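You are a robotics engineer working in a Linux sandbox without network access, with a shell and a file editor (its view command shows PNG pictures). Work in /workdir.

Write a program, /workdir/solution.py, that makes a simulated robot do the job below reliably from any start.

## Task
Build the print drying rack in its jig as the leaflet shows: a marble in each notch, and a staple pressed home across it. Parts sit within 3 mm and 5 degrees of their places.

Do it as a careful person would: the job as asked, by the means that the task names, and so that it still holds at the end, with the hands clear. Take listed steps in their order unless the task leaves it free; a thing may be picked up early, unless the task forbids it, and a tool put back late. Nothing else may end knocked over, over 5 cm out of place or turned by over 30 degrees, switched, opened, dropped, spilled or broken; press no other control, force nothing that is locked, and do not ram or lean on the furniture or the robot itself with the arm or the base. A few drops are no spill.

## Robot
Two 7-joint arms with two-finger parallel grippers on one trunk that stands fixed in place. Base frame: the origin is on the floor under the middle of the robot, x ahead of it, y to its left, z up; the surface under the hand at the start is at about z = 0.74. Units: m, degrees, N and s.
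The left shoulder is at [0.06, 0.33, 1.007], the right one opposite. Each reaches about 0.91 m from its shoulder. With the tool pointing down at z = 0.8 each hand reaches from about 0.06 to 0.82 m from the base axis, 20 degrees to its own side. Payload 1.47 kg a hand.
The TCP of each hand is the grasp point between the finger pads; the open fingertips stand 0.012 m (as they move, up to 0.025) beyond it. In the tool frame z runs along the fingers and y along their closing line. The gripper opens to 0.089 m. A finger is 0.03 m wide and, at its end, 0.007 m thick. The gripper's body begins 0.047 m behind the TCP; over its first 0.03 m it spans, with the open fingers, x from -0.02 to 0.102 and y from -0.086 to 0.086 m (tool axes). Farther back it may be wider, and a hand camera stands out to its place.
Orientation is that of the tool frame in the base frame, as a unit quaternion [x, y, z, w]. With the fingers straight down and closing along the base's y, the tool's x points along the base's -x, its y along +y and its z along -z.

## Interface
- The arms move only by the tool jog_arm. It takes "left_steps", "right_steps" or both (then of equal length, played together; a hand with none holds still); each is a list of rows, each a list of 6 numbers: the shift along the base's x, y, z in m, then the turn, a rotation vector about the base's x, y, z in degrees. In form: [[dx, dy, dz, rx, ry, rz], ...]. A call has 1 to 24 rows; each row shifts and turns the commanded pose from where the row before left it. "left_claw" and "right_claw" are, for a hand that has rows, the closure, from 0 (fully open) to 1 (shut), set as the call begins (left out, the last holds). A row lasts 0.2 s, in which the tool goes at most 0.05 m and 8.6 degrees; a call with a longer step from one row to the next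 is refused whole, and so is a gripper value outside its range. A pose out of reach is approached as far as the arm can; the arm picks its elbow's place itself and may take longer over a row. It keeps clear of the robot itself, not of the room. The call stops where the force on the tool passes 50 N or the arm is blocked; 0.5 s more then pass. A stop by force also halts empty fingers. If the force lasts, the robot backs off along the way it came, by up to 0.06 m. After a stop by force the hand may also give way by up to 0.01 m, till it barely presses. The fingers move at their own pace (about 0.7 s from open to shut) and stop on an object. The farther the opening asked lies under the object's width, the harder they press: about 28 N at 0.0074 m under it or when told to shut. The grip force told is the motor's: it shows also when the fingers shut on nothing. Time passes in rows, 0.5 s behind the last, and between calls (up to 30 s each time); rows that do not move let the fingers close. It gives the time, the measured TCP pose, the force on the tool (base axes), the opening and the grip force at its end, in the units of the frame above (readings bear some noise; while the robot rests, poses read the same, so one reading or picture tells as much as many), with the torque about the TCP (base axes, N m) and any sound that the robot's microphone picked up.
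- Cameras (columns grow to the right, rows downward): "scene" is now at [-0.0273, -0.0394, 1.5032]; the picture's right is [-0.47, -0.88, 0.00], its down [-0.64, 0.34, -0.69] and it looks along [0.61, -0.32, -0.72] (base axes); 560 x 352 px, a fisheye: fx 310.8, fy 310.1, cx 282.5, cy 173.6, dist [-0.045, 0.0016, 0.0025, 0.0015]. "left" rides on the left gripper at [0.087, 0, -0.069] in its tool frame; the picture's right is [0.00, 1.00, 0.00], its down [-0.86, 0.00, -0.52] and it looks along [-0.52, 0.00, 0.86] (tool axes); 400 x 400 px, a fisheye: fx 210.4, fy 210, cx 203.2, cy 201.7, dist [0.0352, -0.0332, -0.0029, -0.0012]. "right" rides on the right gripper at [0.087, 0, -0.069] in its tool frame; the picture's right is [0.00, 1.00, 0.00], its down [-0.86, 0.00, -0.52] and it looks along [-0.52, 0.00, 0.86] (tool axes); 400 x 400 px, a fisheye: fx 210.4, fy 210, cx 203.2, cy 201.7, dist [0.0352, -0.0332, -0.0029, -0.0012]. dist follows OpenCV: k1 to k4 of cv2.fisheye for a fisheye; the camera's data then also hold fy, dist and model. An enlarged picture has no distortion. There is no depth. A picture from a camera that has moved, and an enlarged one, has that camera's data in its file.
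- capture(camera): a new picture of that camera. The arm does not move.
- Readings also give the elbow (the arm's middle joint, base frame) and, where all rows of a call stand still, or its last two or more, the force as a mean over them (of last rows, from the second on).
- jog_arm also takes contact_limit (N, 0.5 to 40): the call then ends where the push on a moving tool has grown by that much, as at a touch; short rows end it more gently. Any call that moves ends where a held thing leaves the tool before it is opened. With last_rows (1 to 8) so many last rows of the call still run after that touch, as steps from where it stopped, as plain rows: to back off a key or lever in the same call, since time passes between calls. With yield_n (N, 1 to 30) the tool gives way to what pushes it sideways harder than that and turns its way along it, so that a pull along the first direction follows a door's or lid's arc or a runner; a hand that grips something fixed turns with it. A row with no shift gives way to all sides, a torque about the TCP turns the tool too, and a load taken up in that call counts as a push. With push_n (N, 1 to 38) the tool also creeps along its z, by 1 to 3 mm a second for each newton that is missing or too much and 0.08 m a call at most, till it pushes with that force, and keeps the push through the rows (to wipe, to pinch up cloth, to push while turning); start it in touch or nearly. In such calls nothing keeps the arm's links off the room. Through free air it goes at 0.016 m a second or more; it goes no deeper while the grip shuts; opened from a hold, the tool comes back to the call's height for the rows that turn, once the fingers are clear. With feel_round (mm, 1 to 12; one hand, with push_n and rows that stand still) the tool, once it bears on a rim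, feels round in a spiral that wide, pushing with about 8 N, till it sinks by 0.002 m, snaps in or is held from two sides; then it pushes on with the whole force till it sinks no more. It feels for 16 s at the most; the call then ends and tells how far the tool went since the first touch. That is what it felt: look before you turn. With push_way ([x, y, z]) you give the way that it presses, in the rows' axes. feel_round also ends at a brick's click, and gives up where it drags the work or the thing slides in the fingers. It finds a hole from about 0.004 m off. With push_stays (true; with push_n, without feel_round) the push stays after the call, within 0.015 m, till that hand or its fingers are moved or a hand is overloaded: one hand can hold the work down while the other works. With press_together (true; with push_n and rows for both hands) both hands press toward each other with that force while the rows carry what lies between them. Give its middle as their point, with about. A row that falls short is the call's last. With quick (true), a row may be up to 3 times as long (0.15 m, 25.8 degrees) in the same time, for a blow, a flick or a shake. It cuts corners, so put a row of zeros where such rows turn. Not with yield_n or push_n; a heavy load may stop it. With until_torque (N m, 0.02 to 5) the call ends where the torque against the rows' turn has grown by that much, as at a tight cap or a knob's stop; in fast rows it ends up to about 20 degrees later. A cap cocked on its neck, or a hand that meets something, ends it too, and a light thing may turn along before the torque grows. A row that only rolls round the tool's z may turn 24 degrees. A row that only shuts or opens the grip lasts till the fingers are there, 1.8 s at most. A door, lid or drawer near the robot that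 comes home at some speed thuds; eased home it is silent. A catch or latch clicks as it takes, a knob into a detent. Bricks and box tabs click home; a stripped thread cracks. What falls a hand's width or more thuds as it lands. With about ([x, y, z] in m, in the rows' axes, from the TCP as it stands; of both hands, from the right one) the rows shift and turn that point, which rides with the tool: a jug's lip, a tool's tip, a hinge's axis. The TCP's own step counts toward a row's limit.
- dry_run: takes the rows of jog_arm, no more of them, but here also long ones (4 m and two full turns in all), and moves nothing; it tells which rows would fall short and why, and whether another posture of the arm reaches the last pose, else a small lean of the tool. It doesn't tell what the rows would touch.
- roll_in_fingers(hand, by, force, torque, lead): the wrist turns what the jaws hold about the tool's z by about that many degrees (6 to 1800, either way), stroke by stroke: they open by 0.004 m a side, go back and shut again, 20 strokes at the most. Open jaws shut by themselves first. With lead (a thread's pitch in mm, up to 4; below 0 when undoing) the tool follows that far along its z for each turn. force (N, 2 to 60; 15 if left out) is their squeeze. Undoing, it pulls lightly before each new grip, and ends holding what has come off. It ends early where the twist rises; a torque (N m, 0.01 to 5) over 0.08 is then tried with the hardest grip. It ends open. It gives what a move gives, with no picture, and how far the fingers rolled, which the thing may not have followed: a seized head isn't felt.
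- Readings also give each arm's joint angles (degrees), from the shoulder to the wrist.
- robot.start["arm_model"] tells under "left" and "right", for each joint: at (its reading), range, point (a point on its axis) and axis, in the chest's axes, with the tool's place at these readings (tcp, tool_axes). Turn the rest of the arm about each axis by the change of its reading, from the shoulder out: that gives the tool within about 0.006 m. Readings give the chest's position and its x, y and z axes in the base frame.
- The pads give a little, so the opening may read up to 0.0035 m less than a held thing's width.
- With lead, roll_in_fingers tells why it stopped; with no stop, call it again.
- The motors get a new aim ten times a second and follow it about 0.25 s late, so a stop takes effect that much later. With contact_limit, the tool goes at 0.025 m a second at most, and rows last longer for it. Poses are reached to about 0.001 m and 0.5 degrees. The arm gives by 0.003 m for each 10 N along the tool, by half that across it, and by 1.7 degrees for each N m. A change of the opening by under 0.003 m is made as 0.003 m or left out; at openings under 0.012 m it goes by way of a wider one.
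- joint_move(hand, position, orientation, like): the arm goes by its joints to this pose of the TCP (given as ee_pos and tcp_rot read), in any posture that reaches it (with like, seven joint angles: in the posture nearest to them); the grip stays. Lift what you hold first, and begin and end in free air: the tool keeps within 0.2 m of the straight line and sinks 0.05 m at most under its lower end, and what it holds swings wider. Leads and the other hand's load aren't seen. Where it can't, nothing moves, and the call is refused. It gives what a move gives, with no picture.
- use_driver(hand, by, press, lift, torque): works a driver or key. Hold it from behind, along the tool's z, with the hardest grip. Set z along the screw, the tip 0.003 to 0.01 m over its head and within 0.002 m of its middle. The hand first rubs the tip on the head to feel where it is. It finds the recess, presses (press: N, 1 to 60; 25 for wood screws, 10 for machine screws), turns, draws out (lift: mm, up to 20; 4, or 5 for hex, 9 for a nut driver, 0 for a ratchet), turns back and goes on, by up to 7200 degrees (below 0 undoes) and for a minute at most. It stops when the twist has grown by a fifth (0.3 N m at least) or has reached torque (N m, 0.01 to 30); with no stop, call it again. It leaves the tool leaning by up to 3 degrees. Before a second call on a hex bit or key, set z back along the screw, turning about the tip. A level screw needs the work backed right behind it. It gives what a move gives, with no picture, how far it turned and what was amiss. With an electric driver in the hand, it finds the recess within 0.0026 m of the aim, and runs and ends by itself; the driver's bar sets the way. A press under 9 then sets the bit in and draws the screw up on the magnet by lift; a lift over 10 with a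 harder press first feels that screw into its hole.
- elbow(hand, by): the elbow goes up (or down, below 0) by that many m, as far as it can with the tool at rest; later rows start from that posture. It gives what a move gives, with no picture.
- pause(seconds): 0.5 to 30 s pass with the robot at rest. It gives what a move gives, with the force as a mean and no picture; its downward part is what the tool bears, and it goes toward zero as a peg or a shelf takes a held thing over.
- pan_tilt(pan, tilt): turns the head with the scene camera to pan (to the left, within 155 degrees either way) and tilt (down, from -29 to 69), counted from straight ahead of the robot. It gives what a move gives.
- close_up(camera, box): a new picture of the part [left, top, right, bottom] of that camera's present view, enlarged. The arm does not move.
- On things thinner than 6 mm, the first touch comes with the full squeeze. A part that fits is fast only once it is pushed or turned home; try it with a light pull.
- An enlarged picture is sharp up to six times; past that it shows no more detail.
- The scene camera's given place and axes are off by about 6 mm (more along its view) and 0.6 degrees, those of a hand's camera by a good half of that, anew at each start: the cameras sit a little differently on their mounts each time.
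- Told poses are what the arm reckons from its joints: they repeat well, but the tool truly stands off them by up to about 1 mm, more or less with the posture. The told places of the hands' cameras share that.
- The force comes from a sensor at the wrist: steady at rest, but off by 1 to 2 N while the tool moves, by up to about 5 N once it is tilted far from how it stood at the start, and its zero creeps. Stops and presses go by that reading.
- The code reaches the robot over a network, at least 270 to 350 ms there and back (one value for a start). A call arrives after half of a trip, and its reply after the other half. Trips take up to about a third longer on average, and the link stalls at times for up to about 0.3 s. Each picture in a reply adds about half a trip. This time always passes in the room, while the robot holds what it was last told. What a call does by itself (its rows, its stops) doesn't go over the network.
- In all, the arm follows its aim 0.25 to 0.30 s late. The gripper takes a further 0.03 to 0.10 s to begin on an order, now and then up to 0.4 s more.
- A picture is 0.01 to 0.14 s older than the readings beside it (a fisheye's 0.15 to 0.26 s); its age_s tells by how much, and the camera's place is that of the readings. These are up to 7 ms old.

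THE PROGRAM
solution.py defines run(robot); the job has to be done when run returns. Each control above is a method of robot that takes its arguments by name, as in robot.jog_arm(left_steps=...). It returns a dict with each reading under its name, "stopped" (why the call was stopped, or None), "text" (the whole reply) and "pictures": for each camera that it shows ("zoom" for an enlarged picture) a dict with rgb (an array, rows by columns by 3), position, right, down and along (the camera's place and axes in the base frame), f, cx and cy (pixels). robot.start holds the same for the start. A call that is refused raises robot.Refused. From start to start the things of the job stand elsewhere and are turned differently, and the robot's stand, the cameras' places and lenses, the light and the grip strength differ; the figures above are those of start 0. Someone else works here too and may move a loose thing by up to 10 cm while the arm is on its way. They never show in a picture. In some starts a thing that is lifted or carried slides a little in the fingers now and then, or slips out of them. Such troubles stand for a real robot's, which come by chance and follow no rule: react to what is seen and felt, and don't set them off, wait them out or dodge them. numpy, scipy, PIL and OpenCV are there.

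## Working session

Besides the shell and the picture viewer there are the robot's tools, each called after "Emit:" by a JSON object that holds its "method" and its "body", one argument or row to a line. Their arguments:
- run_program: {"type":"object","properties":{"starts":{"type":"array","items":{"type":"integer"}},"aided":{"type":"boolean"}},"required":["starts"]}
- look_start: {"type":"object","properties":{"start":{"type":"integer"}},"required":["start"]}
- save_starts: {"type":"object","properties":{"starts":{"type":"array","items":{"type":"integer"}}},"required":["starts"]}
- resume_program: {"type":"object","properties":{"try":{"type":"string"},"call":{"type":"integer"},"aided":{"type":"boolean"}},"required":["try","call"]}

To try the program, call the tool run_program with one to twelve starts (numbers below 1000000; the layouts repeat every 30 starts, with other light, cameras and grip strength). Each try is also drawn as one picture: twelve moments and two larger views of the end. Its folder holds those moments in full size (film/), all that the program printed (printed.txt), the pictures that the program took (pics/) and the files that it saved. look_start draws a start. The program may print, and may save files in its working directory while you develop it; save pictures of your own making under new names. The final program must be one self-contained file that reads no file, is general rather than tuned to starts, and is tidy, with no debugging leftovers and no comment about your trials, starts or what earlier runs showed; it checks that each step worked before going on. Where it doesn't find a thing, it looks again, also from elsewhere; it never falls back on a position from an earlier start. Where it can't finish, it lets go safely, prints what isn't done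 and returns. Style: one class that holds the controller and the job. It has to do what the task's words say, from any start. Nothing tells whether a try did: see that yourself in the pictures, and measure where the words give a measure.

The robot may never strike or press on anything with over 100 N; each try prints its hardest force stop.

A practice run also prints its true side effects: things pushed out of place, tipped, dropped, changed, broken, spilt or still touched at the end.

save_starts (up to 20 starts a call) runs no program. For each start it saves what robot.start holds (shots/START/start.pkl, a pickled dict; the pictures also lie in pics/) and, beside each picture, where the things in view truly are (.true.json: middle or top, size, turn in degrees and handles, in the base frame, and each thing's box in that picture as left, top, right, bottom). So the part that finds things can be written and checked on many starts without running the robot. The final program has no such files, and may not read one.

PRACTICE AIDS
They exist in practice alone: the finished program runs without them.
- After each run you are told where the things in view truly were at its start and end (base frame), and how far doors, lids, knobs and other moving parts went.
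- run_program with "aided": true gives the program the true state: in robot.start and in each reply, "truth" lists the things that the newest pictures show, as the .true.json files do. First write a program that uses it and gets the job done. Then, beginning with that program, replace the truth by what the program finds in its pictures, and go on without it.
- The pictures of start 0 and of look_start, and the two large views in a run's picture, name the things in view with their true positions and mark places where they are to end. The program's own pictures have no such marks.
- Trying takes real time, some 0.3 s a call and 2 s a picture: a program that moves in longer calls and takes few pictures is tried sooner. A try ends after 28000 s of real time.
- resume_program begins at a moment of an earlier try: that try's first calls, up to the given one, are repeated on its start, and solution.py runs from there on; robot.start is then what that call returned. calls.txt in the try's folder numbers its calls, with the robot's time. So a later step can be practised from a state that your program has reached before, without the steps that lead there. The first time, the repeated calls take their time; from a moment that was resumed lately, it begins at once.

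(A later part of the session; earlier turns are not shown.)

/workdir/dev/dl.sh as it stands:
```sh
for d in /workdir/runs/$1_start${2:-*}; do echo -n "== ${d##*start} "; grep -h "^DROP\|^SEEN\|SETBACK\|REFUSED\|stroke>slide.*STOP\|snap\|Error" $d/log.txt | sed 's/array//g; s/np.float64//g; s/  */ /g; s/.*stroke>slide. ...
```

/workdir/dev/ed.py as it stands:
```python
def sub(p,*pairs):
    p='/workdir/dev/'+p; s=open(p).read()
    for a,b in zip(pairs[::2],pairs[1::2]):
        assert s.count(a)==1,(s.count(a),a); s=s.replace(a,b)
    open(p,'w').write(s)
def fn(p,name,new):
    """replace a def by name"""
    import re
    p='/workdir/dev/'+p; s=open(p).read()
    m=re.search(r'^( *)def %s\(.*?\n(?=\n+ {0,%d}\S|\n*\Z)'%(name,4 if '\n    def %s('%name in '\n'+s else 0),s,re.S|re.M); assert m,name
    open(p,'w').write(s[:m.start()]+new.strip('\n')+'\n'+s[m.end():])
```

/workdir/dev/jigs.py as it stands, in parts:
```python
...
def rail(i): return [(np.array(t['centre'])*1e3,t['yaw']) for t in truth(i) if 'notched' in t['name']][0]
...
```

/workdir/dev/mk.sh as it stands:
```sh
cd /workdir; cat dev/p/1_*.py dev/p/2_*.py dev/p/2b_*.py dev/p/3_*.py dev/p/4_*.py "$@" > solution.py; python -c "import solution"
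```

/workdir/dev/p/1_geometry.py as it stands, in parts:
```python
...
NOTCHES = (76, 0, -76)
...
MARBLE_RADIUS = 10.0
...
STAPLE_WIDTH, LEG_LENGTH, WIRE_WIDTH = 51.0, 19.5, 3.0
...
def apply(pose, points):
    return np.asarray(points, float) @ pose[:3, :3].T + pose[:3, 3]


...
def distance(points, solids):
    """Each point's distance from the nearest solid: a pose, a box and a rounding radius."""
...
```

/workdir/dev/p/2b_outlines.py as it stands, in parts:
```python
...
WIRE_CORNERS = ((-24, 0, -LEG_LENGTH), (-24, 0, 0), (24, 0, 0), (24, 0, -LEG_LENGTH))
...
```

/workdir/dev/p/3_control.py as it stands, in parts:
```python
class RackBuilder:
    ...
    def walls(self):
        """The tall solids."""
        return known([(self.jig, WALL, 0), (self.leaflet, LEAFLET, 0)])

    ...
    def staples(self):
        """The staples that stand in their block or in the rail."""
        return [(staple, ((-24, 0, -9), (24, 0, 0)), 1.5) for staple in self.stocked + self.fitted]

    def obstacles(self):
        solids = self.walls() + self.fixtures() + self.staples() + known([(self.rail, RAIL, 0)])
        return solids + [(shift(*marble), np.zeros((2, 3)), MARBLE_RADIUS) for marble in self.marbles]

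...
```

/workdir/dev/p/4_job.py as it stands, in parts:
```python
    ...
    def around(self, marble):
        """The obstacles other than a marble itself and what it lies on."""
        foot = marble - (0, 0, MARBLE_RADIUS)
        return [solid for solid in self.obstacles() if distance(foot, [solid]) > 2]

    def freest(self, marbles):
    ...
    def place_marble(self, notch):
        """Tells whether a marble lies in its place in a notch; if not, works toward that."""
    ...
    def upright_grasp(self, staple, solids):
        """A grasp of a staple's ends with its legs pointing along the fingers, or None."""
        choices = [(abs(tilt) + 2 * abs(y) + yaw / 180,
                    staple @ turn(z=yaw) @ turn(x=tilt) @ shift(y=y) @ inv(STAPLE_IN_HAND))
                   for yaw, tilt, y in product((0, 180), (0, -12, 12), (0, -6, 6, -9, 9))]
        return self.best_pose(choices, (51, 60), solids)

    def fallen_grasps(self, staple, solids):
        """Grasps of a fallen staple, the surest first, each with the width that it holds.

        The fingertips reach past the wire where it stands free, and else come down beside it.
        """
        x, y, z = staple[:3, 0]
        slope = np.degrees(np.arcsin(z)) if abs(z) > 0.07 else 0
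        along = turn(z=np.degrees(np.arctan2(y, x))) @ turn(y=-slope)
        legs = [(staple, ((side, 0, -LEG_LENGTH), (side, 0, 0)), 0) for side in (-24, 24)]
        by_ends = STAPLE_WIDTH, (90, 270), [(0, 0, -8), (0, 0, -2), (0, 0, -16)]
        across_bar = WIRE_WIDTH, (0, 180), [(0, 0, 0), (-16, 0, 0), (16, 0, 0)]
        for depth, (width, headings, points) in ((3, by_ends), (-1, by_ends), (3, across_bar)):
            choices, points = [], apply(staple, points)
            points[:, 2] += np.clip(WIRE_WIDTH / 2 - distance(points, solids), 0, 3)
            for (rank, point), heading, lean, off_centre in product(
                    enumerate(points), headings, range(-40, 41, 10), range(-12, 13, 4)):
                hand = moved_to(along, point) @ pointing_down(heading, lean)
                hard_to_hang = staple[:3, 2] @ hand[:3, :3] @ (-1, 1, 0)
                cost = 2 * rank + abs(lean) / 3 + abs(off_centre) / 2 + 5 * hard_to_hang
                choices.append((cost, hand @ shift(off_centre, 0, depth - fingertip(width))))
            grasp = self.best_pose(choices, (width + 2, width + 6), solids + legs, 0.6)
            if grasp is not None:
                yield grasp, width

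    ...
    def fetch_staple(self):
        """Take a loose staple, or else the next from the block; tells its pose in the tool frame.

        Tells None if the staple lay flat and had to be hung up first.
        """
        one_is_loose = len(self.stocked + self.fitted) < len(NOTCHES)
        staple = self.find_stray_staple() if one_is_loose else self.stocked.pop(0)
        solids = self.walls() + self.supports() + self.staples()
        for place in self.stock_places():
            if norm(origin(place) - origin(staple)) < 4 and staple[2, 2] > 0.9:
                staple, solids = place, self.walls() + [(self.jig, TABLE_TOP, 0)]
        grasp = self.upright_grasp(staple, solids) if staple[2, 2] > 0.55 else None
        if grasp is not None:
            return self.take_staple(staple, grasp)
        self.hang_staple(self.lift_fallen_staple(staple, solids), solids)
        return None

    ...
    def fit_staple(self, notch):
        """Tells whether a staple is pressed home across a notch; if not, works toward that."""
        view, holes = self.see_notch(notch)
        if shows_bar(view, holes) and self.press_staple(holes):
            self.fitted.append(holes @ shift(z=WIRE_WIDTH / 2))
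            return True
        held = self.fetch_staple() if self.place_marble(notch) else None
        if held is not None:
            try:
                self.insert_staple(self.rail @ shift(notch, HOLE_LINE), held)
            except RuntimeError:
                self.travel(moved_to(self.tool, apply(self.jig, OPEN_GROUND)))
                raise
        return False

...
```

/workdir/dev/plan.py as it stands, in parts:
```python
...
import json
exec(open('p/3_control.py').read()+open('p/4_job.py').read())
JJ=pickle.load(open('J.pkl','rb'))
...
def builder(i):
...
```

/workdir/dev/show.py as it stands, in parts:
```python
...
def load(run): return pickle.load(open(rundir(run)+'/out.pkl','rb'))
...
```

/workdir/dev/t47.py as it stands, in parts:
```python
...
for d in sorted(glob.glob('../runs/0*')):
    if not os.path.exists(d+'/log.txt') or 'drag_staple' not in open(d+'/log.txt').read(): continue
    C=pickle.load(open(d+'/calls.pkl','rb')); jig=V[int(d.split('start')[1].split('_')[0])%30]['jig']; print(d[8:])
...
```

```bash
cd /workdir/dev; cat t50.py; grep -n "def drag_staple" -A32 p_v3/4_job.py; grep -n "def stroke" -A22 p_v3/*.py | cut -d- -f3-; cat t48.py | head -60; ls e1*.py
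```

```text
from lab import *
ims=[]
for a in sys.argv[1:]:
    r,ks=a.split(':'); S=pickle.load(open(glob.glob(f'../runs/*_start{r}')[-1]+'/S.pkl','rb'))
    for k in map(int,ks.split(',')):
        s=S[k]
        for j in range(2): ims.append(draw(s['views'][j],[] if s['est'] is None else [(WIRE_OUTLINE,s['est'])],f'{r} {k}/{j}',1))
out(ims,4,400)
344:    def drag_staple(self, staple):
345-        """Draw a staple that lies too hemmed in toward open ground."""
346-        wire = apply(staple, edges(WIRE_CORNERS, step=8)[:, :3])
347-        low, high = wire[:, 2].min(), wire[:, 2].max()
348-        beside = [solid for solid in self.obstacles() if apply(solid[0], solid[1][1])[2] > low + 3]
349-        way = 2 * self.way_out(wire, WIRE_WIDTH / 2, beside)
350-        self.stroke(wire[wire[:, 2] > high - 3] + (0, 0, WIRE_WIDTH / 2), way, ALL_HEADINGS, beside)
351-
352-    def lift_fallen_staple(self, staple, grasp, width):
353-        """Feel for the ground beside a staple and pick it up; tells its pose in the tool frame."""
354-        self.set_fingers(width + 6)
355-        self.travel(grasp @ shift(z=-HOVER))
356-        self.approach(grasp @ shift(z=-1), 'a fallen staple')
357-        self.slide(grasp @ shift(z=5), 5, touch=3)
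358-        self.slide(self.tool @ shift(z=1.5))
359-        held = inv(self.tool) @ staple
360-        self.set_fingers(width - 13)
361-        self.slide(grasp @ shift(z=-HOVER), 25)
362-        require(self.holds(width), 'a fallen staple did not stay in the fingers')
363-        return held
364-
365-    def lay_down_staple(self, held, rest, side, solids):
366-        """Open the fingers with the bar just over a rest and the legs toward one side, if they can."""
367-        choices = []
368-        for lift, tilt, yaw in product((1, 4, 7, 12), range(15, 136, 10), (0, 180)):
369-            pose = rest @ shift(z=lift) @ turn(x=side * tilt) @ turn(z=yaw) @ inv(held)
370-            if lift + 14 > LEG_LENGTH * np.cos(np.radians(tilt)):
371-                choices.append((lift + 40 * pose[2, 2], pose))
372-        opening = round(self.width) + 8
373-        goal = self.best_pose(choices, (opening,), solids)
374-        if goal is not None:
375-            self.travel(shift(z=50) @ goal)
376-            self.slide(goal, 15, touch=2)
p_v3/4_job.py:133:    def stroke(self, tops, way, headings, solids):
        """Set the edge of the closed fingertips lightly on one of the tops, and draw it along."""
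        choices = [(lean > 30, moved_to(self.jig, top) @ pointing_down(heading, lean)
                    @ shift(15 * np.sign(lean), 0, -fingertip(0)))
                   for top, heading, lean in product(tops, headings, (30, -25, 45))]
        pose = self.best_pose(choices, (0,), solids, 4)
        require(pose is not None, 'the fingers cannot get at a part')
        self.set_fingers(0)
        self.travel(shift(z=35) @ pose)
        require(self.slide(shift(z=4) @ pose, 20, touch=3), 'the fingers met something too soon')
        require(not self.slide(shift(z=-4) @ pose, 4, touch=1.5), 'the fingers felt nothing')
        self.jog([(0, 0, -1, 0, 0, 0), np.zeros(6)])
        count = int(norm(way)) + 1
        self.jog([np.r_[way / count, 0, 0, 0]] * count + [np.zeros(6)] * 3)
        self.jog([(0, 0, 0.5, 0, 0, 0)] * 10 + [(0, 0, 6, 0, 0, 0)] * 6)

    def roll_marble(self, marble, way, headings):
        """Roll a marble some millimetres; the fingers on its top go twice as far."""
        self.stroke([marble + (0, 0, MARBLE_RADIUS) - way / 2], 2 * way, headings, self.around(marble))

    def take_marble(self, marble):
        """Pick a marble up; one that lies too hemmed in is first rolled into the open."""
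        for _ in range(5):
from t38 import *
class A(RackBuilder):
    def holds(s,w): return True
    def set_fingers(s,w): s.reading['right_width']=max(w,s.held_w)/1e3
    held_w=0
def case(k):
    rng=np.random.default_rng(k); n=list(V)[k%30]; b=builder(n,V[n],A); c=rng.integers(3)
    b.fitted=[b.rail@shift(x,HOLE_LINE,1.5) for x in NOTCHES[:c]]; b.stocked=[b.staple_block@shift(0,y,STOCK_HEIGHT) for y in BLOCK_PLACES[c+1:]]
    where=('block','mat','mat','rail','plate')[rng.integers(5)]
    while 1:
        if where=='block': g=b.staple_block@shift(rng.uniform(-20,20),rng.uniform(-55,55),19.5)
        elif where=='mat': g=b.jig@shift(rng.uniform(-270,100),rng.uniform(-130,80),1.5)
        elif where=='plate': g=b.jig@shift(rng.uniform(-90,90),rng.choice([-1,1])*rng.uniform(35,47),10.5)
        else: g=b.rail@shift(rng.uniform(-105,60),rng.uniform(-10,15),1.5)
        g=g@turn(z=rng.uniform(0,360))@shift(0,-6); st=g@turn(x=90)
        if distance(apply(st,edges(WIRE_CORNERS,step=4)[:,:3]),b.supports()+b.staples()+b.walls()).min()>1.3: break
    put(b,b.jig@shift(10,-20,230)@pointing_down(285,3) if b.posture(b.jig@shift(10,-20,230)@pointing_down(285,3)) is not None else b.jig@shift(0,-130,190)@pointing_down(270,10))
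    return b,where,g,st
def one(k):
    b,where,g,st=case(k); stage='see'
    try:
        b.set_fingers(70)
        for side in (90,270):
            pose=b.best_pose([(abs(y)/20,g@pointing_down(side+y)@shift(-20,0,-80)) for y in range(-80,81,20)],(70,),b.obstacles(),8)
            require(pose is not None,'no view'); b.travel(pose)
        solids=b.walls()+b.supports()+b.staples(); stage='grasp'
        grasp,w=b.any_grasp(st,solids); require(grasp is not None,'drag'); b.held_w=w; stage='lift'
        held=b.lift_fallen_staple(st,grasp,w); held=inv(grasp)@st; stage='hang'
        b.hang_staple(held,solids); r=f'hung {w}' if norm(origin(b.laid_down[0])-origin(b.dimple_block))<40 else f'laid on ground {w}'
    except RuntimeError as e: r=stage+': '+str(e)
    l=inv(b.jig)@g
    return k,(where,*origin(l)[:2].round().astype(int).tolist(),round(rotation_between(np.eye(4),l)[2])),r+('?' if '?' in b.robot.moves else '')
if __name__=='__main__':
    C=collections.defaultdict(list)
    for k,w,r in Pool(2).map(one,range(int(sys.argv[1]),int(sys.argv[2])),1): C[r].append((k,*w))
    for k in C: print(k,len(C[k]),C[k] if k!='hung 51.0' else '')
e1.py
e10.py
e11.py
e12.py
e13.py
e14.py
```

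```bash
cd /workdir/dev; python t50.py 313:3 352:4 365:1 361:1; for r in 036 037 038; do bash dl.sh $r | grep stroke | cut -c1-700; done
```

```text
== 251 stroke;stroke;true [-200.1 -85.8 15.9] -90.0, 0 est [-3.1, -1.2, 2.2], 25.0;true [189.8 -65 9.9] 90.0, 1 est [ 7.9, -2.7, 6.1], 65.0;!a staple does not hang on the dimple block;true [189.8 -65 9.9] 90.0, 1 est [-4.7, -1.8, -0.1], 25.0;true [189.8 -57 7.9] -90.0, 40 est [15.4, -2.5, 6.4], 80.0;!a staple does not hang on the dimple block;true [189.8 -57 7.9] -90.0, 40 est [ 1.7, -1.1, -1.5], 24.0;true [189.8 -61 7.9] 91.0, 40 est [ 2.2, -2.1, 4.1], 61.0;!a staple does not hang on the dimple block;true [189.8 -61 7.9] 91.0, 40 est [-2.5, -0.7, 0.2], 23.0;true [188.8 -60 7.9] 92.0, 40 est [ 2 , -2.7, 4.5], 60.0;!a staple does not hang on the dimple block;true [188.8 -60 7.9] 92.0, 40 est 
== 281 stroke;stroke;[-200, -84, 16], 0 err 25.0, 4.4;DROP 3;[-78, -66, 1], 90 err 1.0, 1.4;[189, -70, 8], 40 err 17.0, 2.3;snap;DROP 2;[-201, -51, 18], 90 err 2.0, 2.4;[190, -70, 8], 40 err 17.0, 2.4;DROP 1;[-194, -28, 18], 90 err 14.0, 3.3;!a fallen staple did not stay in the fingers;[-205, -26, 18], 90 err 6.0, 1.1;[189, -71, 8], 40 err 17.0, 2.9;snap;DROP 4;None err None;None err None;None err None;None err None;None err None;None err None;None err None;None err None;None err FALSE;!the fingers cannot get at a part;None err None;None err None;None err None;None err FALSE;!the fingers cannot get at a part;None err None;None err None;None err None;None err None;None err None;None err None;
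== 295 [-200, -84, 16], 0 err 23.0, 4.4;DROP 3;[-150, -29, 1], 90 err 11.0, 1.9;!the fingers felt nothing;[-150, -29, 1], 90 err 6.0, 1.1;stroke;[-151, -28, 1], 90 err None;!the fingers felt nothing;None err None;[-151, -28, 1], 90 err 3.0, 1.6;stroke;[-151, -28, 1], 90 err None;None err None;None err None;[-151, -28, 1], 90 err 3.0, 2.0;stroke;[-151, -27, 1], 90 err 15.0, 2.0;!the fingers cannot get at a part;[-151, -27, 1], 90 err 4.0, 0.9;!the fingers felt nothing;None err None;[-151, -27, 1], 90 err None;!the fingers felt nothing;None err None;[-151, -27, 1], 90 err 2.0, 0.4;!the fingers cannot get at a part;[-151, -27, 1], 90 err None;!the fingers felt nothing;Traceback (most recent call last):
  File "/workdir/dev/t50.py", line 4, in <module>
    r,ks=a.split(':'); S=pickle.load(open(glob.glob(f'../runs/*_start{r}')[-1]+'/S.pkl','rb'))
                                     ~~~~^^^^^^^^^^^^^^^^^^^^^^^^^^^^^^^^^^^^^^^^^^^^^^^^^^^^
FileNotFoundError: [Errno 2] No such file or directory: '../runs/041_start352/S.pkl'
```

View /workdir/dev/c.png

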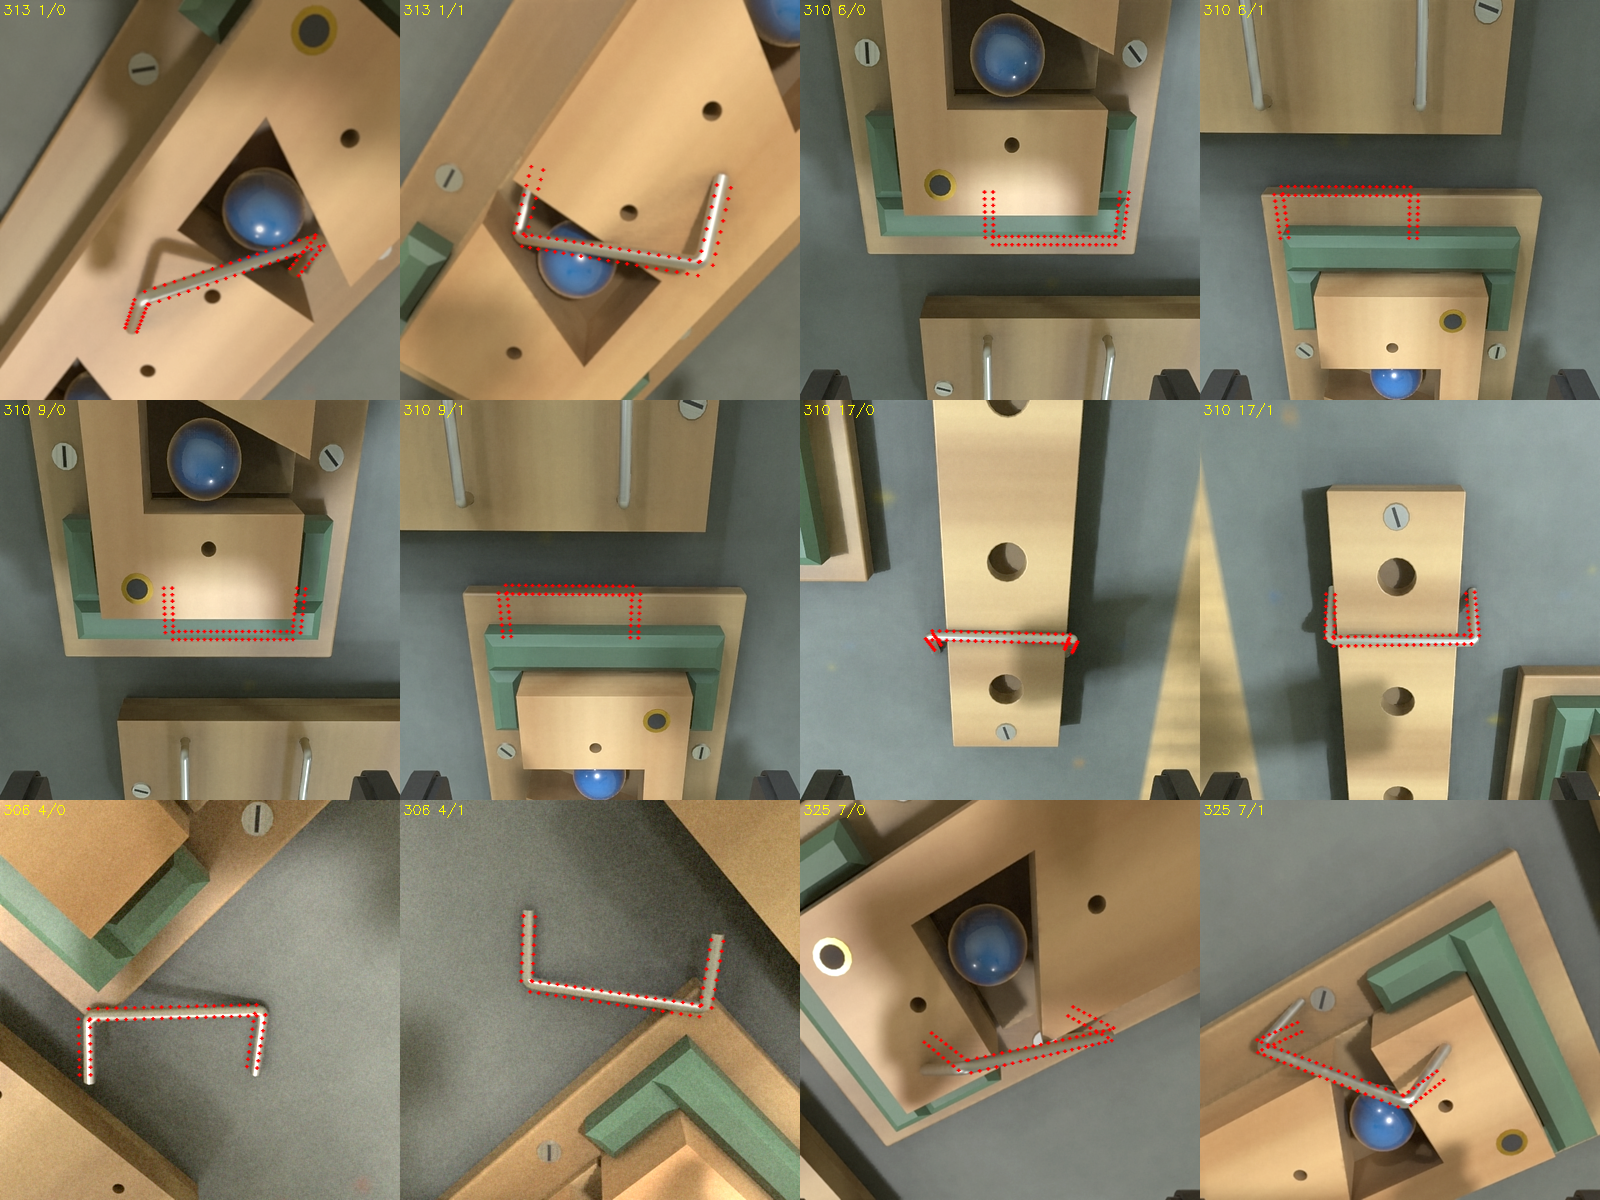

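```bash
cd /workdir/dev; sed -i "s/glob.glob(f'..\/runs\/\*_start{r}')\[-1\]/sorted(glob.glob(f'..\/runs\/*_start{r}'))[-1]/" t50.py; python t50.py 313:3 352:4 365:1 361:1
```

```text
(no output)
```

View /workdir/dev/c.png

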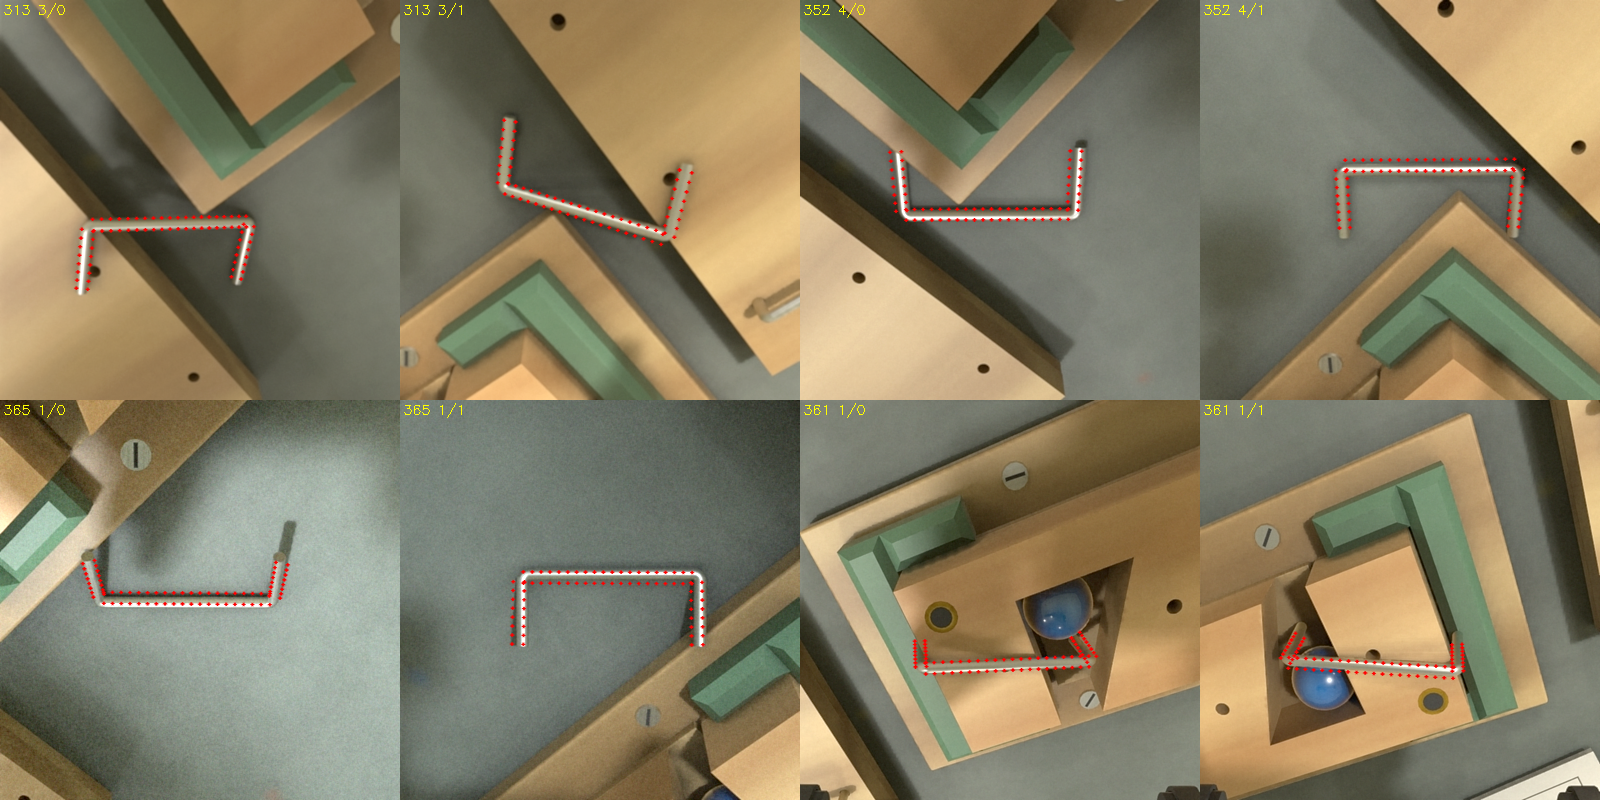

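```bash
cd /workdir/runs; grep -n -m1 -B22 "cannot get at a marble" 042_start361/log.txt | cut -c1-200; echo; grep -H "held thing left" */log.txt | sed 's/F \[.*//; s/fit_staple>//g; s/\/log.txt//' | cut -c1-150
```

```text
564-#283 pic3 fit_staple>fit_staple>fetch_staple>take_staple>look_at
565-  FIT take_staple 64 0.61 [-1.6  2.2  0. ] [ 0.  0. -0.] at [546.3 -54.3 766.2]
566-  FIT take_staple 28 1.16 [0.  0.1 0. ] [ 0.   0.  -0.3] at [546.3 -54.3 766.2]
567-#284 t544.2 fit_staple>fit_staple>fetch_staple>take_staple>approach>slide [545.9 -54.1 781.8] F [ 0.1 -0.1  0.2] w 60.0 0.1 
568-#285 t545.8 fit_staple>fit_staple>fetch_staple>take_staple>set_fingers [546.1 -54.6 782.2] F [ 0.4 -1.4  0.6] w 51.2 26.0 
569-#286 t548.1 fit_staple>fit_staple>fetch_staple>take_staple>slide [545.6 -54.  802. ] F [-0.1  0.1  0. ] w 51.2 26.0 
570-#287 t549.8 fit_staple>fit_staple>fetch_staple>take_staple>slide [545.6 -54.2 826.9] F [0.  0.  0.2] w 51.2 25.6 
571-#288 t557.5 fit_staple>fit_staple>insert_staple>travel>swing [ 577.3 -218.1  825.7] F [0.1 0.1 0.1] w 51.2 26.5 
572-#289 t559.0 fit_staple>fit_staple>insert_staple>set_fingers [ 577.4 -218.   825.7] F [0.  0.  0.4] w 62.0 0.1 
573-#290 t560.6 fit_staple>fit_staple>insert_staple>rise>slide [ 577.3 -218.   856.4] F [0. 0. 0.] w 62.0 0.0 
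574-#291 t562.5 fit_staple>fit_staple>insert_staple>set_fingers [ 577.3 -217.9  856.1] F [-0.1 -0.3  0. ] w 34.8 0.0 
575-DROP 3
576-#292 t565.2 fit_staple>fit_staple>see_notch>travel>swing [ 581.1 -172.7  832.7] F [0.  0.1 0.5] w 34.8 0.1 
577-#293 pic1 fit_staple>fit_staple>see_notch>look_at
578-  FIT see_notch 73 1.37 [-0.1  0.5  0. ] [ 0.  0. -0.] at [ 582.5 -255.1  774.5]
579-  FIT shows_bar 28 0.09 [ 0.  -1.1 -4. ] [-0.  -0.   1.5] at [ 581.3 -255.1  775.5]
580-#294 pic2 fit_staple>fit_staple>place_marble>see_notch>look_at
581-  FIT see_notch 73 1.42 [-0.   0.5  0. ] [ 0.  0. -0.] at [ 582.5 -255.2  774.5]
582-  FIT best_fit 72 1.95 [-5.3 -3.8 -2.3] [-0. -0.  0.] at [ 588.9 -255.9  764.6]
583-  FIT best_fit 72 1.95 [-5.3 -3.8 -2.3] [-0. -0.  0.] at [ 588.9 -255.9  764.6]
584-  FIT best_fit 72 1.94 [-1.4 -0.8 -2.1] [-0. -0.  0.] at [ 588.9 -255.9  764.5]
585-  FIT best_fit 72 1.94 [-1.4 -0.8 -2.1] [-0. -0.  0.] at [ 588.9 -255.9  764.5]
586:SETBACK the fingers cannot get at a marble

009_start31:#22 t43.1 rail_step>rise>slide [ 442.1 -257.8  810.9] 
009_start31:#129 t238.5 staple_step [ 583.7 -318.   799.6] 
009_start31:stopped in row 3 (right hand): the held thing left the tool; the commanded pose is now the measured one
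009_start36:#24 t46.2 rail_step>travel>swing [ 535.4 -205.4  817.4] 
009_start36:#130 t222.6 staple_step [ 533.4 -281.1  803.5] 
009_start36:stopped in row 3 (right hand): the held thing left the tool; the commanded pose is now the measured one
009_start38:#114 t207.8 staple_step [ 626.5 -333.7  799.5] 
009_start38:stopped in row 3 (right hand): the held thing left the tool; the commanded pose is now the measured one
012_start31:#8 t401.8 rise>slide [ 496.9 -319.8  774.5] 
014_start31:#12 t413.4 travel>swing [ 483.1 -401.4  796.9] 
019_start31:#25 t51.1 seat_rail>lower_rail>travel>swing [ 524.5 -253.2  835.3] 
025_start7:#140 t296.5 seat_rail>take_rail>take_rail>slide [ 532.7 -238.7  819.7] 
025_start83:#47 t96.5 seat_rail>take_rail>take_rail>slide [ 493.6 -279.7  820.4] 
031_start43:#68 t126.8 seat_rail>take_rail>slide [ 367.2 -233.4  807.7] 
031_start83:#32 t66.0 seat_rail>take_rail>slide [ 489.6 -237.5  820. ] 
031_start83:#133 t264.5 insert_staple>travel>swing [500.4 -54.7 826.4] 
032_start67:#292 t604.6 retrieve_staple>hang_staple>lay_down_staple>travel>swing [ 584.5 -480.   825.2] 
032_start67:#526 t1048.8 retrieve_staple>hang_staple>lay_down_staple>travel>swing [ 535.1 -312.3  827.5] 
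032_start67:#559 t1109.0 retrieve_staple>hang_staple>lay_down_staple>travel>swing [ 536.5 -343.6  829.5] 
032_start72:#313 t601.6 retrieve_staple>hang_staple>lay_down_staple>slide [ 361.6 -395.   814.8] 
032_start72:#456 t909.1 retrieve_staple>hang_staple>lay_down_staple>slide [ 360.3 -396.7  780.7] 
037_start247:#276 t610.1 retrieve_staple>hang_staple>lay_down_staple>travel>swing [ 634.  -354.7  835.4] 
037_start248:#394 t812.1 retrieve_staple>lift_fallen_staple>slide [635.2 -51.9 788. ] 
038_start272:#153 t303.8 fetch_staple>take_staple>slide [599.4  -3.5 797.2] 
038_start280:#195 t353.1 fetch_staple>right_staple>hang_staple>lay_down_staple>travel>swing [ 406.9 -146.7  831.4] 
038_start281:#423 t856.9 fetch_staple>right_staple>lift_fallen_staple>slide [507.1  -9.4 788.4] 
039_start303:#175 t291.7 fetch_staple>take_staple>set_fingers [500.    0.5 791.7] 
039_start303:#241 t395.6 fetch_staple>take_staple>set_fingers [501.3  -2.9 791.6] 
039_start303:#274 t446.9 fetch_staple>take_staple>set_fingers [501.3  -2.2 791.4] 
039_start306:#141 t234.6 fetch_staple>take_staple>set_fingers [450.2   0.9 792.9] 
039_start306:#299 t528.6 fetch_staple>lift_fallen_staple>set_fingers [470.4 -77.  771.4] 
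039_start310:#141 t240.4 fetch_staple>take_staple>set_fingers [351.6  -2.4 791.6] 
039_start310:#175 t292.7 fetch_staple>take_staple>slide [350.5  -5.9 800.3] 
039_start310:#251 t413.8 fetch_staple>hang_staple>lay_down_staple>travel>swing [ 378.2 -365.7  829.8] 
039_start310:#662 t1116.0 fetch_staple>lift_fallen_staple>slide [ 359.  -188.5  772.4] 
039_start310:#915 t1594.6 fetch_staple>lift_fallen_staple>slide [ 423.6 -233.9  810.4] 
039_start328:#207 t333.0 fetch_staple>take_staple>set_fingers [500.9  -2.4 791.7] 
039_start328:#240 t381.7 fetch_staple>take_staple>set_fingers [499.8  -0.4 791.9] 
040_start303:#272 t531.7 fetch_staple>lift_fallen_staple>slide [530.3 -89.5 781.8] 
040_start303:#309 t595.1 fetch_staple>lift_fallen_staple>slide [517.2 -95.2 777. ] 
040_start303:#345 t655.8 fetch_staple>lift_fallen_staple>slide [516.4 -87.8 778.8] 
040_start303:#381 t715.2 fetch_staple>lift_fallen_staple>slide [517.9 -88.6 780.6] 
040_start303:#417 t774.1 fetch_staple>lift_fallen_staple>slide [517.1 -93.1 778.1] 
040_start303:#452 t831.8 fetch_staple>lift_fallen_staple>slide [517.1 -88.5 780.3] 
040_start303:#488 t892.8 fetch_staple>lift_fallen_staple>slide [516.4 -88.1 780.4] 
040_start334:#292 t580.4 fetch_staple>hang_staple>lay_down_staple>travel>swing [ 570.  -293.5  836.1] 
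040_start334:#415 t828.9 fetch_staple>hang_staple>lay_down_staple>travel>swing [ 533.8 -394.9  829.8] 
040_start334:#471 t939.5 fetch_staple>take_staple>slide [ 529.3 -443.8  814. ] 
040_start342:#183 t315.5 fetch_staple>lift_fallen_staple>slide [ 415.8 -198.3  812.9] 
040_start342:#218 t369.8 fetch_staple>lift_fallen_staple>slide [ 415.1 -199.3  811.7] 
040_start342:#289 t487.6 fetch_staple>lift_fallen_staple>slide [ 418.8 -198.2  811.8] 
040_start342:#322 t540.4 fetch_staple>lift_fallen_staple>set_fingers [ 417.9 -205.7  802.9] 
040_start342:#360 t601.0 fetch_staple>lift_fallen_staple>slide [ 420.6 -198.8  810.6] 
040_start342:#394 t656.3 fetch_staple>lift_fallen_staple>set_fingers [ 420.3 -203.6  801.3] 
040_start346:#422 t806.4 fetch_staple>lift_fallen_staple>set_fingers [534.6  -5.9 779.3] 
040_start350:#422 t915.6 fetch_staple>lift_fallen_staple>slide [ 556.1 -128.4  775.2] 
040_start350:#457 t975.5 fetch_staple>lift_fallen_staple>slide [ 557.2 -127.4  777.6] 
040_start350:#493 t1036.8 fetch_staple>lift_fallen_staple>slide [ 558.6 -127.2  778.7] 
040_start350:#563 t1157.8 fetch_staple>lift_fallen_staple>slide [ 558.3 -125.9  778.7] 
040_start350:#598 t1217.8 fetch_staple>lift_fallen_staple>slide [ 558.8 -123.7  777.7] 
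040_start350:#633 t1280.4 fetch_staple>lift_fallen_staple>slide [ 557.5 -120.7  778.9] 
040_start352:#293 t542.2 fetch_staple>lift_fallen_staple>slide [ 574.1 -247.   809.3] 
040_start352:#493 t882.0 fetch_staple>lift_fallen_staple>set_fingers [ 574.8 -253.9  800.6] 
041_start303:#121 t271.6 slide [ 426.5 -326.3  777. ] 
041_start303:#153 t350.2 set_fingers [ 429.8 -325.5  765. ] 
041_start303:#156 t353.9 slide [ 429.  -325.3  777.1] 
041_start303:#188 t432.9 slide [ 426.9 -325.8  773.3] 
041_start303:#218 t510.9 slide [ 426.5 -325.3  779.4] 
041_start303:#250 t595.0 slide [ 426.9 -326.1  772.6] 
041_start303:#321 t766.4 slide [ 442.6 -326.   774.3] 
041_start303:#356 t851.4 slide [ 427.6 -327.8  774.5] 
041_start303:#388 t930.5 slide [ 427.1 -326.1  776.7] 
041_start339:#84 t186.1 set_fingers [465.9 -86.6 766.7] 
041_start339:#119 t268.3 slide [445.5 -85.7 777.6] 
041_start339:#153 t348.4 slide [447.2 -85.6 777.3] 
041_start339:#187 t427.7 let_go>slide [447.2 -85.9 789.1] 
041_start339:#216 t500.1 slide [447.  -85.1 780.2] 
041_start339:#283 t660.5 slide [446.  -85.9 773.3] 
041_start339:#353 t827.0 slide [447.3 -86.  775.2] 
041_start339:#383 t900.8 slide [447.2 -85.8 776.9] 
041_start339:#415 t977.6 slide [447.1 -86.  779.9] 
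041_start350:#90 t195.9 slide [ 512.4 -296.4  774.9] 
041_start350:#121 t271.2 slide [ 512.8 -295.8  775.3] 
041_start350:#136 t308.4 slide [ 505.7 -295.2  784.5] 
041_start350:#152 t342.8 slide [ 512.7 -293.8  775.2] 
041_start350:#187 t423.6 slide [ 517.  -297.   775.9] 
041_start350:#255 t587.2 slide [ 496.8 -296.7  777.5] 
041_start350:#352 t830.7 slide [ 491.5 -296.9  775. ] 
041_start350:#384 t910.2 slide [ 492.2 -297.   775.3] 
041_start352:#90 t186.6 slide [ 443.4 -134.8  777.5] 
041_start352:#119 t261.0 set_fingers [ 444.1 -134.3  764.9] 
041_start352:#123 t266.2 slide [ 444.2 -135.5  777. ] 
041_start352:#157 t343.4 slide [ 426.7 -133.8  775.7] 
041_start352:#190 t418.8 slide [ 427.6 -134.8  776.8] 
041_start352:#226 t499.4 slide [ 428.1 -132.3  773. ] 
041_start352:#259 t575.5 slide [ 428.4 -133.   774. ] 
041_start352:#349 t768.8 slide [ 442.1 -137.9  776.2] 
041_start352:#384 t850.6 slide [ 444.7 -143.5  778.5] 
041_start352:#415 t926.8 let_go>slide [ 442.4 -139.5  790.4] 
041_start352:#446 t1001.8 slide [ 441.1 -139.3  775.2] 
042_start342:#410 t779.1 fetch_staple>lift_fallen_staple>slide [428.2 -13.1 836.4] 
042_start342:#443 t832.1 fetch_staple>lift_fallen_staple>slide [399.8  -2.6 806.4] 
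042_start342:#478 t886.3 fetch_staple>hang_staple>lay_down_staple>travel>swing [ 435.4 -109.7  845. ] 
042_start352:#32 t60.8 seat_rail>take_rail>slide [ 408.5 -122.5  800.8] 
042_start364:#51 t94.7 seat_rail>lower_rail>travel>swing [ 576.3 -256.5  820.2] 
042_start364:#177 t306.9 fetch_staple>take_staple>slide [501.4 -55.9 825.8] 
042_start364:#211 t367.9 fetch_staple>hang_staple>lay_down_staple>travel>swing [ 513.7 -409.6  828.7] 
042_start364:#244 t419.6 fetch_staple>lift_fallen_staple>slide [ 492.2 -404.6  781.3] 
042_start364:#311 t537.8 fetch_staple>hang_staple>lay_down_staple>slide [ 502.5 -445.2  800.7] 
```

```bash
cd /workdir/dev; python - <<'E'
from ed import *
sub('p/4_job.py',
"""        foot = marble - (0, 0, MARBLE_RADIUS)
        return [solid for solid in self.obstacles() if distance(foot, [solid]) > 2]
""",
"""        points = marble, marble - (0, 0, MARBLE_RADIUS)
        return [solid for solid in self.obstacles() if distance(points, [solid]).min() > 2]
""",
"""        legs = [(staple, ((side, 0, -LEG_LENGTH), (side, 0, 0)), 0) for side in (-24, 24)]
""",
"""        wire = [(staple, np.sort(WIRE_CORNERS[i:i + 2], axis=0), 0) for i in range(3)]
""",
"""        for depth, (width, headings, points) in ((3, by_ends), (-1, by_ends), (3, across_bar)):
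""",
"""        across_leg = WIRE_WIDTH, (90, 270), [(-24, 0, -14), (24, 0, -14)]
        for depth, (width, headings, points) in ((3, by_ends), (-1, by_ends),
                                                 (3, across_bar), (3, across_leg)):
""",
"solids + legs, 0.6)", "solids + wire, 0.6)",
"""        Tells None if the staple lay flat and had to be hung up first.
""",
"""        Tells None if the staple had fallen and had to be hung up first.
""",
"""        grasp = self.upright_grasp(staple, solids) if staple[2, 2] > 0.55 else None
""",
"""        hangs = staple[2, 2] > 0.55 and staple[2, 3] < self.rail[2, 3]
        grasp = self.upright_grasp(staple, solids) if hangs else None
""",
"""        held = self.fetch_staple() if self.place_marble(notch) else None
""",
"""        one_fell = len(self.stocked + self.laid_down + self.fitted) < len(NOTCHES)
        held = self.fetch_staple() if one_fell or self.place_marble(notch) else None
""")
E
bash mk.sh; cat t38.py | head -40; cat sim.py | head -70
```

```text
from sim import *
import sim, collections, time
from multiprocessing import Pool
try: V=pickle.load(open('V.pkl','rb'))
except Exception:
    V={}
    for d in sorted(glob.glob('../runs/0[123]*')):
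        try: v=pickle.load(open(d+'/out.pkl','rb'))[-1]['vars']
        except Exception: continue
        if np.ndim(v.get('dimple_block'))==2 and np.ndim(v['staple_block'])==2:
            v['rail']=v['jig']@shift(z=35); V[int(d.split('start')[1].split('_')[0])%30]=v
    pickle.dump(V,open('V.pkl','wb'))
def hang(a):
    n,t=a; b=builder(n,V[n]); rest=b.dimple_block@shift(0,-25,16)
    if b.upright_grasp(rest@turn(x=np.sign(t)*HANG_ANGLE),b.walls()+b.supports()) is None: return n,t,'side unused'
    notch=NOTCHES[(n+t)%3]
    put(b,b.rail@shift(notch-83,-3,58)@pointing_down(0)); st=rest@turn(x=t); b.stocked=[st]
    g=b.upright_grasp(st,b.walls()+[(b.jig,TABLE_TOP,0)])
    if g is None: return n,t,'no grasp'
    try:
        b.set_fingers(60); b.travel(g@shift(z=-40)); b.stocked=[]; b.set_fingers(51); b.slide(shift(z=45)@g)
        held=inv(g)@st; above=shift(z=LEG_LENGTH+20)@inv(held); holes=b.rail@shift(notch,HOLE_LINE)
        h=b.best_pose([(0,holes@above),(1,holes@turn(z=180)@above)],(51,),b.walls(),6); require(h is not None,'no hover'); b.travel(h)
    except RuntimeError as e: return n,t,str(e)
    return n,t,'ok' if '?' not in b.robot.moves else 'ok?'
if __name__=='__main__':
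    print(len(V))
    R=Pool(2).map(hang,[(n,t) for n in V for t in (35,42,47,52,-35,-42,-47,-52)])
    C=collections.defaultdict(list)
    for n,t,r in R: C[r].append((n,t))
    for k in C: print(k,len(C[k]),C[k] if k!='ok' else '')
import pickle,glob,sys,numpy as np
exec(compile(''.join(open(f).read() for f in sorted(glob.glob('/workdir/dev/p/*.py'))),'all','exec'))
np.set_printoptions(precision=1,suppress=True,linewidth=200)
class Stub:
    class Refused(Exception): pass
    def __init__(s,n): s.start=pickle.load(open(f'/workdir/shots/{n}/start.pkl','rb')); s.moves=[]
    def state(s,pose,j):
        return {'right_ee_pos':origin(pose)/1e3,'right_tcp_rot':Rotation.from_matrix(pose[:3,:3]).as_quat(),'right_joint angles':j,'stopped':None,'text':''}
    def joint_move(s,hand,position,orientation,like):
        p=shift(*(1e3*np.array(position))); p[:3,:3]=Rotation.from_quat(orientation).as_matrix(); s.moves.append('J'); return s.state(p,like)
    def jog_arm(s,right_steps,right_claw=None,**k):
        j=s.b.posture(s.b.aim); s.moves.append('s' if j is not None else '?')
        r=s.state(s.b.aim,s.b.reading['right_joint angles'] if j is None else j)
        if right_claw is not None: r['right_width']=.089*(1-right_claw)
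        return r
def builder(n,v,cls=None):
    r=Stub(n); b=r.b=(cls or RackBuilder)(r)
    for k in ('jig','rail','leaflet','staple_block','dimple_block'): setattr(b,k,v[k] if np.ndim(v[k]) else None)
    return b
def put(b,pose):
    b.reading.update(b.robot.state(pose,b.posture(pose))); b.aim=pose
```

```bash
cd /workdir/dev; cat > t51.py <<'E'
from t38 import *
def cases():
    for d in sorted(glob.glob('../runs/0[34]*/S.pkl')):
        n=int(d.split('start')[1].split('/')[0]); last=None
        for k,s in enumerate(pickle.load(open(d,'rb'))):
            if s['true'] is None or 'solids' not in s: continue
            if last is not None and norm(s['x'][0]-last)<5: continue
            last=s['x'][0]; jig=s['solids'][0][0]; p=apply(inv(jig),last)
            if p[0]>170 or (s['x'][2]<3 and p[0]<-190): continue
            yield d[8:20],n,k,p,s['x'][2],s['est'] if s['est'] is not None else s['true'],s['solids'],s['known']
def one(c):
    d,n,k,p,t,st,sup,kn=c; b=builder(n%30,V[n%30]); b.stocked=kn
    solids=b.walls()+sup+b.staples(); t0=time.time()
    G=list(b.fallen_grasps(st,solids))
    return f"{d} {k} {p.round()} {t} {[('ends' if w>5 else 'bar' if abs(g[:3,1]@st[:3,0])<.5 else 'leg',round(np.degrees(np.arccos(-g[2,2])))) for g,w in G]} {time.time()-t0:.0f}s"
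if __name__=='__main__':
    try: C=pickle.load(open('C51.pkl','rb'))
    except Exception: C=list(cases()); pickle.dump(C,open('C51.pkl','wb'))
    for r in Pool(2).map(one,C,1): print(r)
E
python t51.py
```

```text
038_start272 3 [ -7. -59.   1.] 90 [('ends', 0)] 1s
038_start272 6 [-91. -82.   1.] 90 [('ends', 0)] 1s
038_start278 1 [  1. -72.   1.] 90 [('ends', 0), ('ends', 0)] 1s
038_start278 3 [-193.  -48.   18.] 90 [('ends', 0)] 1s
038_start278 5 [-192.  -35.   18.] 90 [('ends', 0)] 1s
038_start280 2 [-86. -68.   5.] 90 [('ends', 11), ('leg', 11)] 1s
038_start280 4 [-81. -71.   1.] 90 [('ends', 0)] 1s
038_start280 6 [ 53. -62.   1.] 90 [('ends', 0)] 1s
038_start284 1 [-199.  -84.   24.] 9 [('ends', 7), ('ends', 7), ('bar', 7), ('leg', 7)] 1s
038_start284 2 [-195.  -48.   18.] 90 [('ends', 0)] 1s
038_start284 5 [-197.   -2.   18.] 90 [('ends', 0)] 2s
038_start295 1 [-150.  -29.    1.] 90 [('ends', 40)] 1s
039_start306 2 [-90. -66.   0.] 90 [('ends', 0)] 1s
039_start306 4 [-134.  -66.    5.] 90 [('ends', 13), ('bar', 3)] 1s
039_start306 6 [-104. -123.    0.] 90 [('ends', 0)] 1s
039_start306 8 [-146.   -9.   19.] 90 [('bar', 24)] 1s
039_start306 9 [  -0. -113.    0.] 90 [('ends', 0)] 1s
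039_start306 11 [-82. -39.  22.] 87 [('ends', 34), ('leg', 34)] 1s
039_start310 3 [-207.  -92.   19.] 90 [('ends', 0)] 1s
039_start310 18 [-19. -65.   2.] 90 [('ends', 0)] 1s
039_start310 20 [-25. -64.   2.] 90 [('ends', 0)] 1s
039_start310 27 [ 45. -71.   2.] 90 [('ends', 0)] 1s
039_start313 1 [55. -5. 31.] 55 [('ends', 30), ('ends', 30), ('bar', 8)] 2s
039_start325 1 [-194.  -77.   19.] 90 [('ends', 0)] 1s
039_start325 3 [-197.  -45.   19.] 90 [('ends', 0)] 1s
039_start325 5 [-206.  -31.   19.] 90 [('ends', 0)] 1s
039_start325 7 [-84. -28.  31.] 41 [('ends', 33), ('ends', 33), ('bar', 33)] 1s
039_start325 8 [  6. -99.   2.] 90 [('ends', 0)] 1s
039_start328 6 [-36. -61.   1.] 90 [('ends', 0)] 1s
039_start328 8 [-197.  -30.   18.] 90 [('ends', 0)] 1s
039_start328 10 [-192.    7.   18.] 90 [('ends', 0)] 1s
040_start303 1 [ -9. -44.  10.] 90 [('ends', 0), ('leg', 20)] 1s
040_start303 3 [-123.  -47.    6.] 90 [('ends', 16)] 1s
040_start303 4 [-133.  -47.    1.] 90 [] 1s
040_start313 1 [-147.  -80.   10.] 90 [('bar', 13)] 1s
040_start313 3 [-41. -61.   1.] 90 [('ends', 0)] 1s
040_start313 5 [-199.  -38.   18.] 90 [('ends', 0)] 1s
040_start313 7 [-200.    1.   18.] 90 [('ends', 0)] 1s
040_start334 1 [-204.  -88.   18.] 90 [('ends', 0)] 1s
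040_start334 3 [-205.  -28.   18.] 90 [('ends', 0)] 1s
040_start334 5 [ 7.  4. 28.] 90 [] 1s
040_start334 7 [-202.  -38.   18.] 90 [('ends', 0)] 1s
040_start334 8 [160. -58.   9.] 90 [] 1s
040_start334 13 [-203.    2.   18.] 90 [('ends', 0)] 1s
040_start339 1 [-202.  -71.   18.] 90 [('ends', 0)] 1s
040_start339 3 [-208.  -41.   18.] 90 [('ends', 0)] 1s
040_start342 1 [ 11. -14.  32.] 38 [('bar', 28)] 1s
040_start342 7 [12. -9. 31.] 44 [('bar', 27)] 1s
040_start346 1 [  7. -64.   2.] 90 [('ends', 0)] 1s
040_start346 3 [-191.  -25.   19.] 90 [('ends', 0)] 1s
040_start346 5 [-46. -46.  11.] 90 [('ends', 0), ('leg', 0)] 1s
040_start346 7 [-201.    0.   19.] 90 [('ends', 0)] 1s
040_start350 1 [-205.  -69.   19.] 90 [('ends', 0)] 1s
040_start350 3 [-200.  -41.   19.] 90 [('ends', 0)] 1s
040_start350 5 [-195.  -58.   19.] 90 [('ends', 0)] 1s
040_start350 7 [-131.  -70.    2.] 90 [] 1s
040_start350 12 [-137.  -68.    2.] 90 [] 1s
040_start352 3 [ 11. -14.  31.] 49 [('bar', 27)] 1s
042_start313 1 [-21. -61.   5.] 122 [('ends', 0), ('ends', 0), ('leg', 0)] 1s
042_start313 3 [-159.  -49.    9.] 90 [] 1s
042_start342 3 [-185.  -49.   19.] 90 [('ends', 0)] 1s
042_start342 5 [-199.  -32.   19.] 90 [('ends', 0)] 1s
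042_start342 7 [-194.   -3.   19.] 90 [('ends', 0)] 1s
042_start342 8 [-207.  -34.   19.] 90 [('ends', 0)] 1s
042_start342 10 [-114.    5.   37.] 90 [('ends', 0), ('ends', 0)] 1s
042_start352 1 [-58. -65.   1.] 90 [('ends', 0)] 1s
042_start352 2 [-68. -65.   1.] 90 [('ends', 0)] 1s
042_start352 4 [-137.  -53.    1.] 90 [] 1s
042_start361 1 [-100.   -2.   28.] 9 [('ends', 6), ('ends', 31), ('bar', 6)] 2s
042_start362 1 [-205.  -95.   18.] 90 [('ends', 0)] 1s
042_start362 3 [-200.  -41.   18.] 90 [('ends', 0)] 1s
042_start362 6 [ 51. -16.  35.] 83 [('ends', 21), ('ends', 11), ('bar', 15)] 2s
042_start363 1 [  2. -48.  10.] 90 [('ends', 0), ('ends', 0), ('leg', 0)] 1s
042_start363 3 [-134.  -54.    5.] 123 [('ends', 40), ('ends', 0), ('leg', 0)] 1s
042_start363 5 [-202.  -23.   18.] 90 [('ends', 0)] 1s
042_start363 7 [-69.  -3.  36.] 90 [('ends', 0), ('ends', 0), ('bar', 30)] 1s
042_start364 1 [-196.  -80.   19.] 90 [('ends', 0)] 1s
042_start364 2 [156. -92.   2.] 90 [('ends', 0)] 1s
042_start365 1 [-95. -71.   6.] 120 [('leg', 0)] 1s
```

```bash
cd /workdir/dev; bash mk.sh dev/e13.py dev/rec.py
```

```text
(no output)
```

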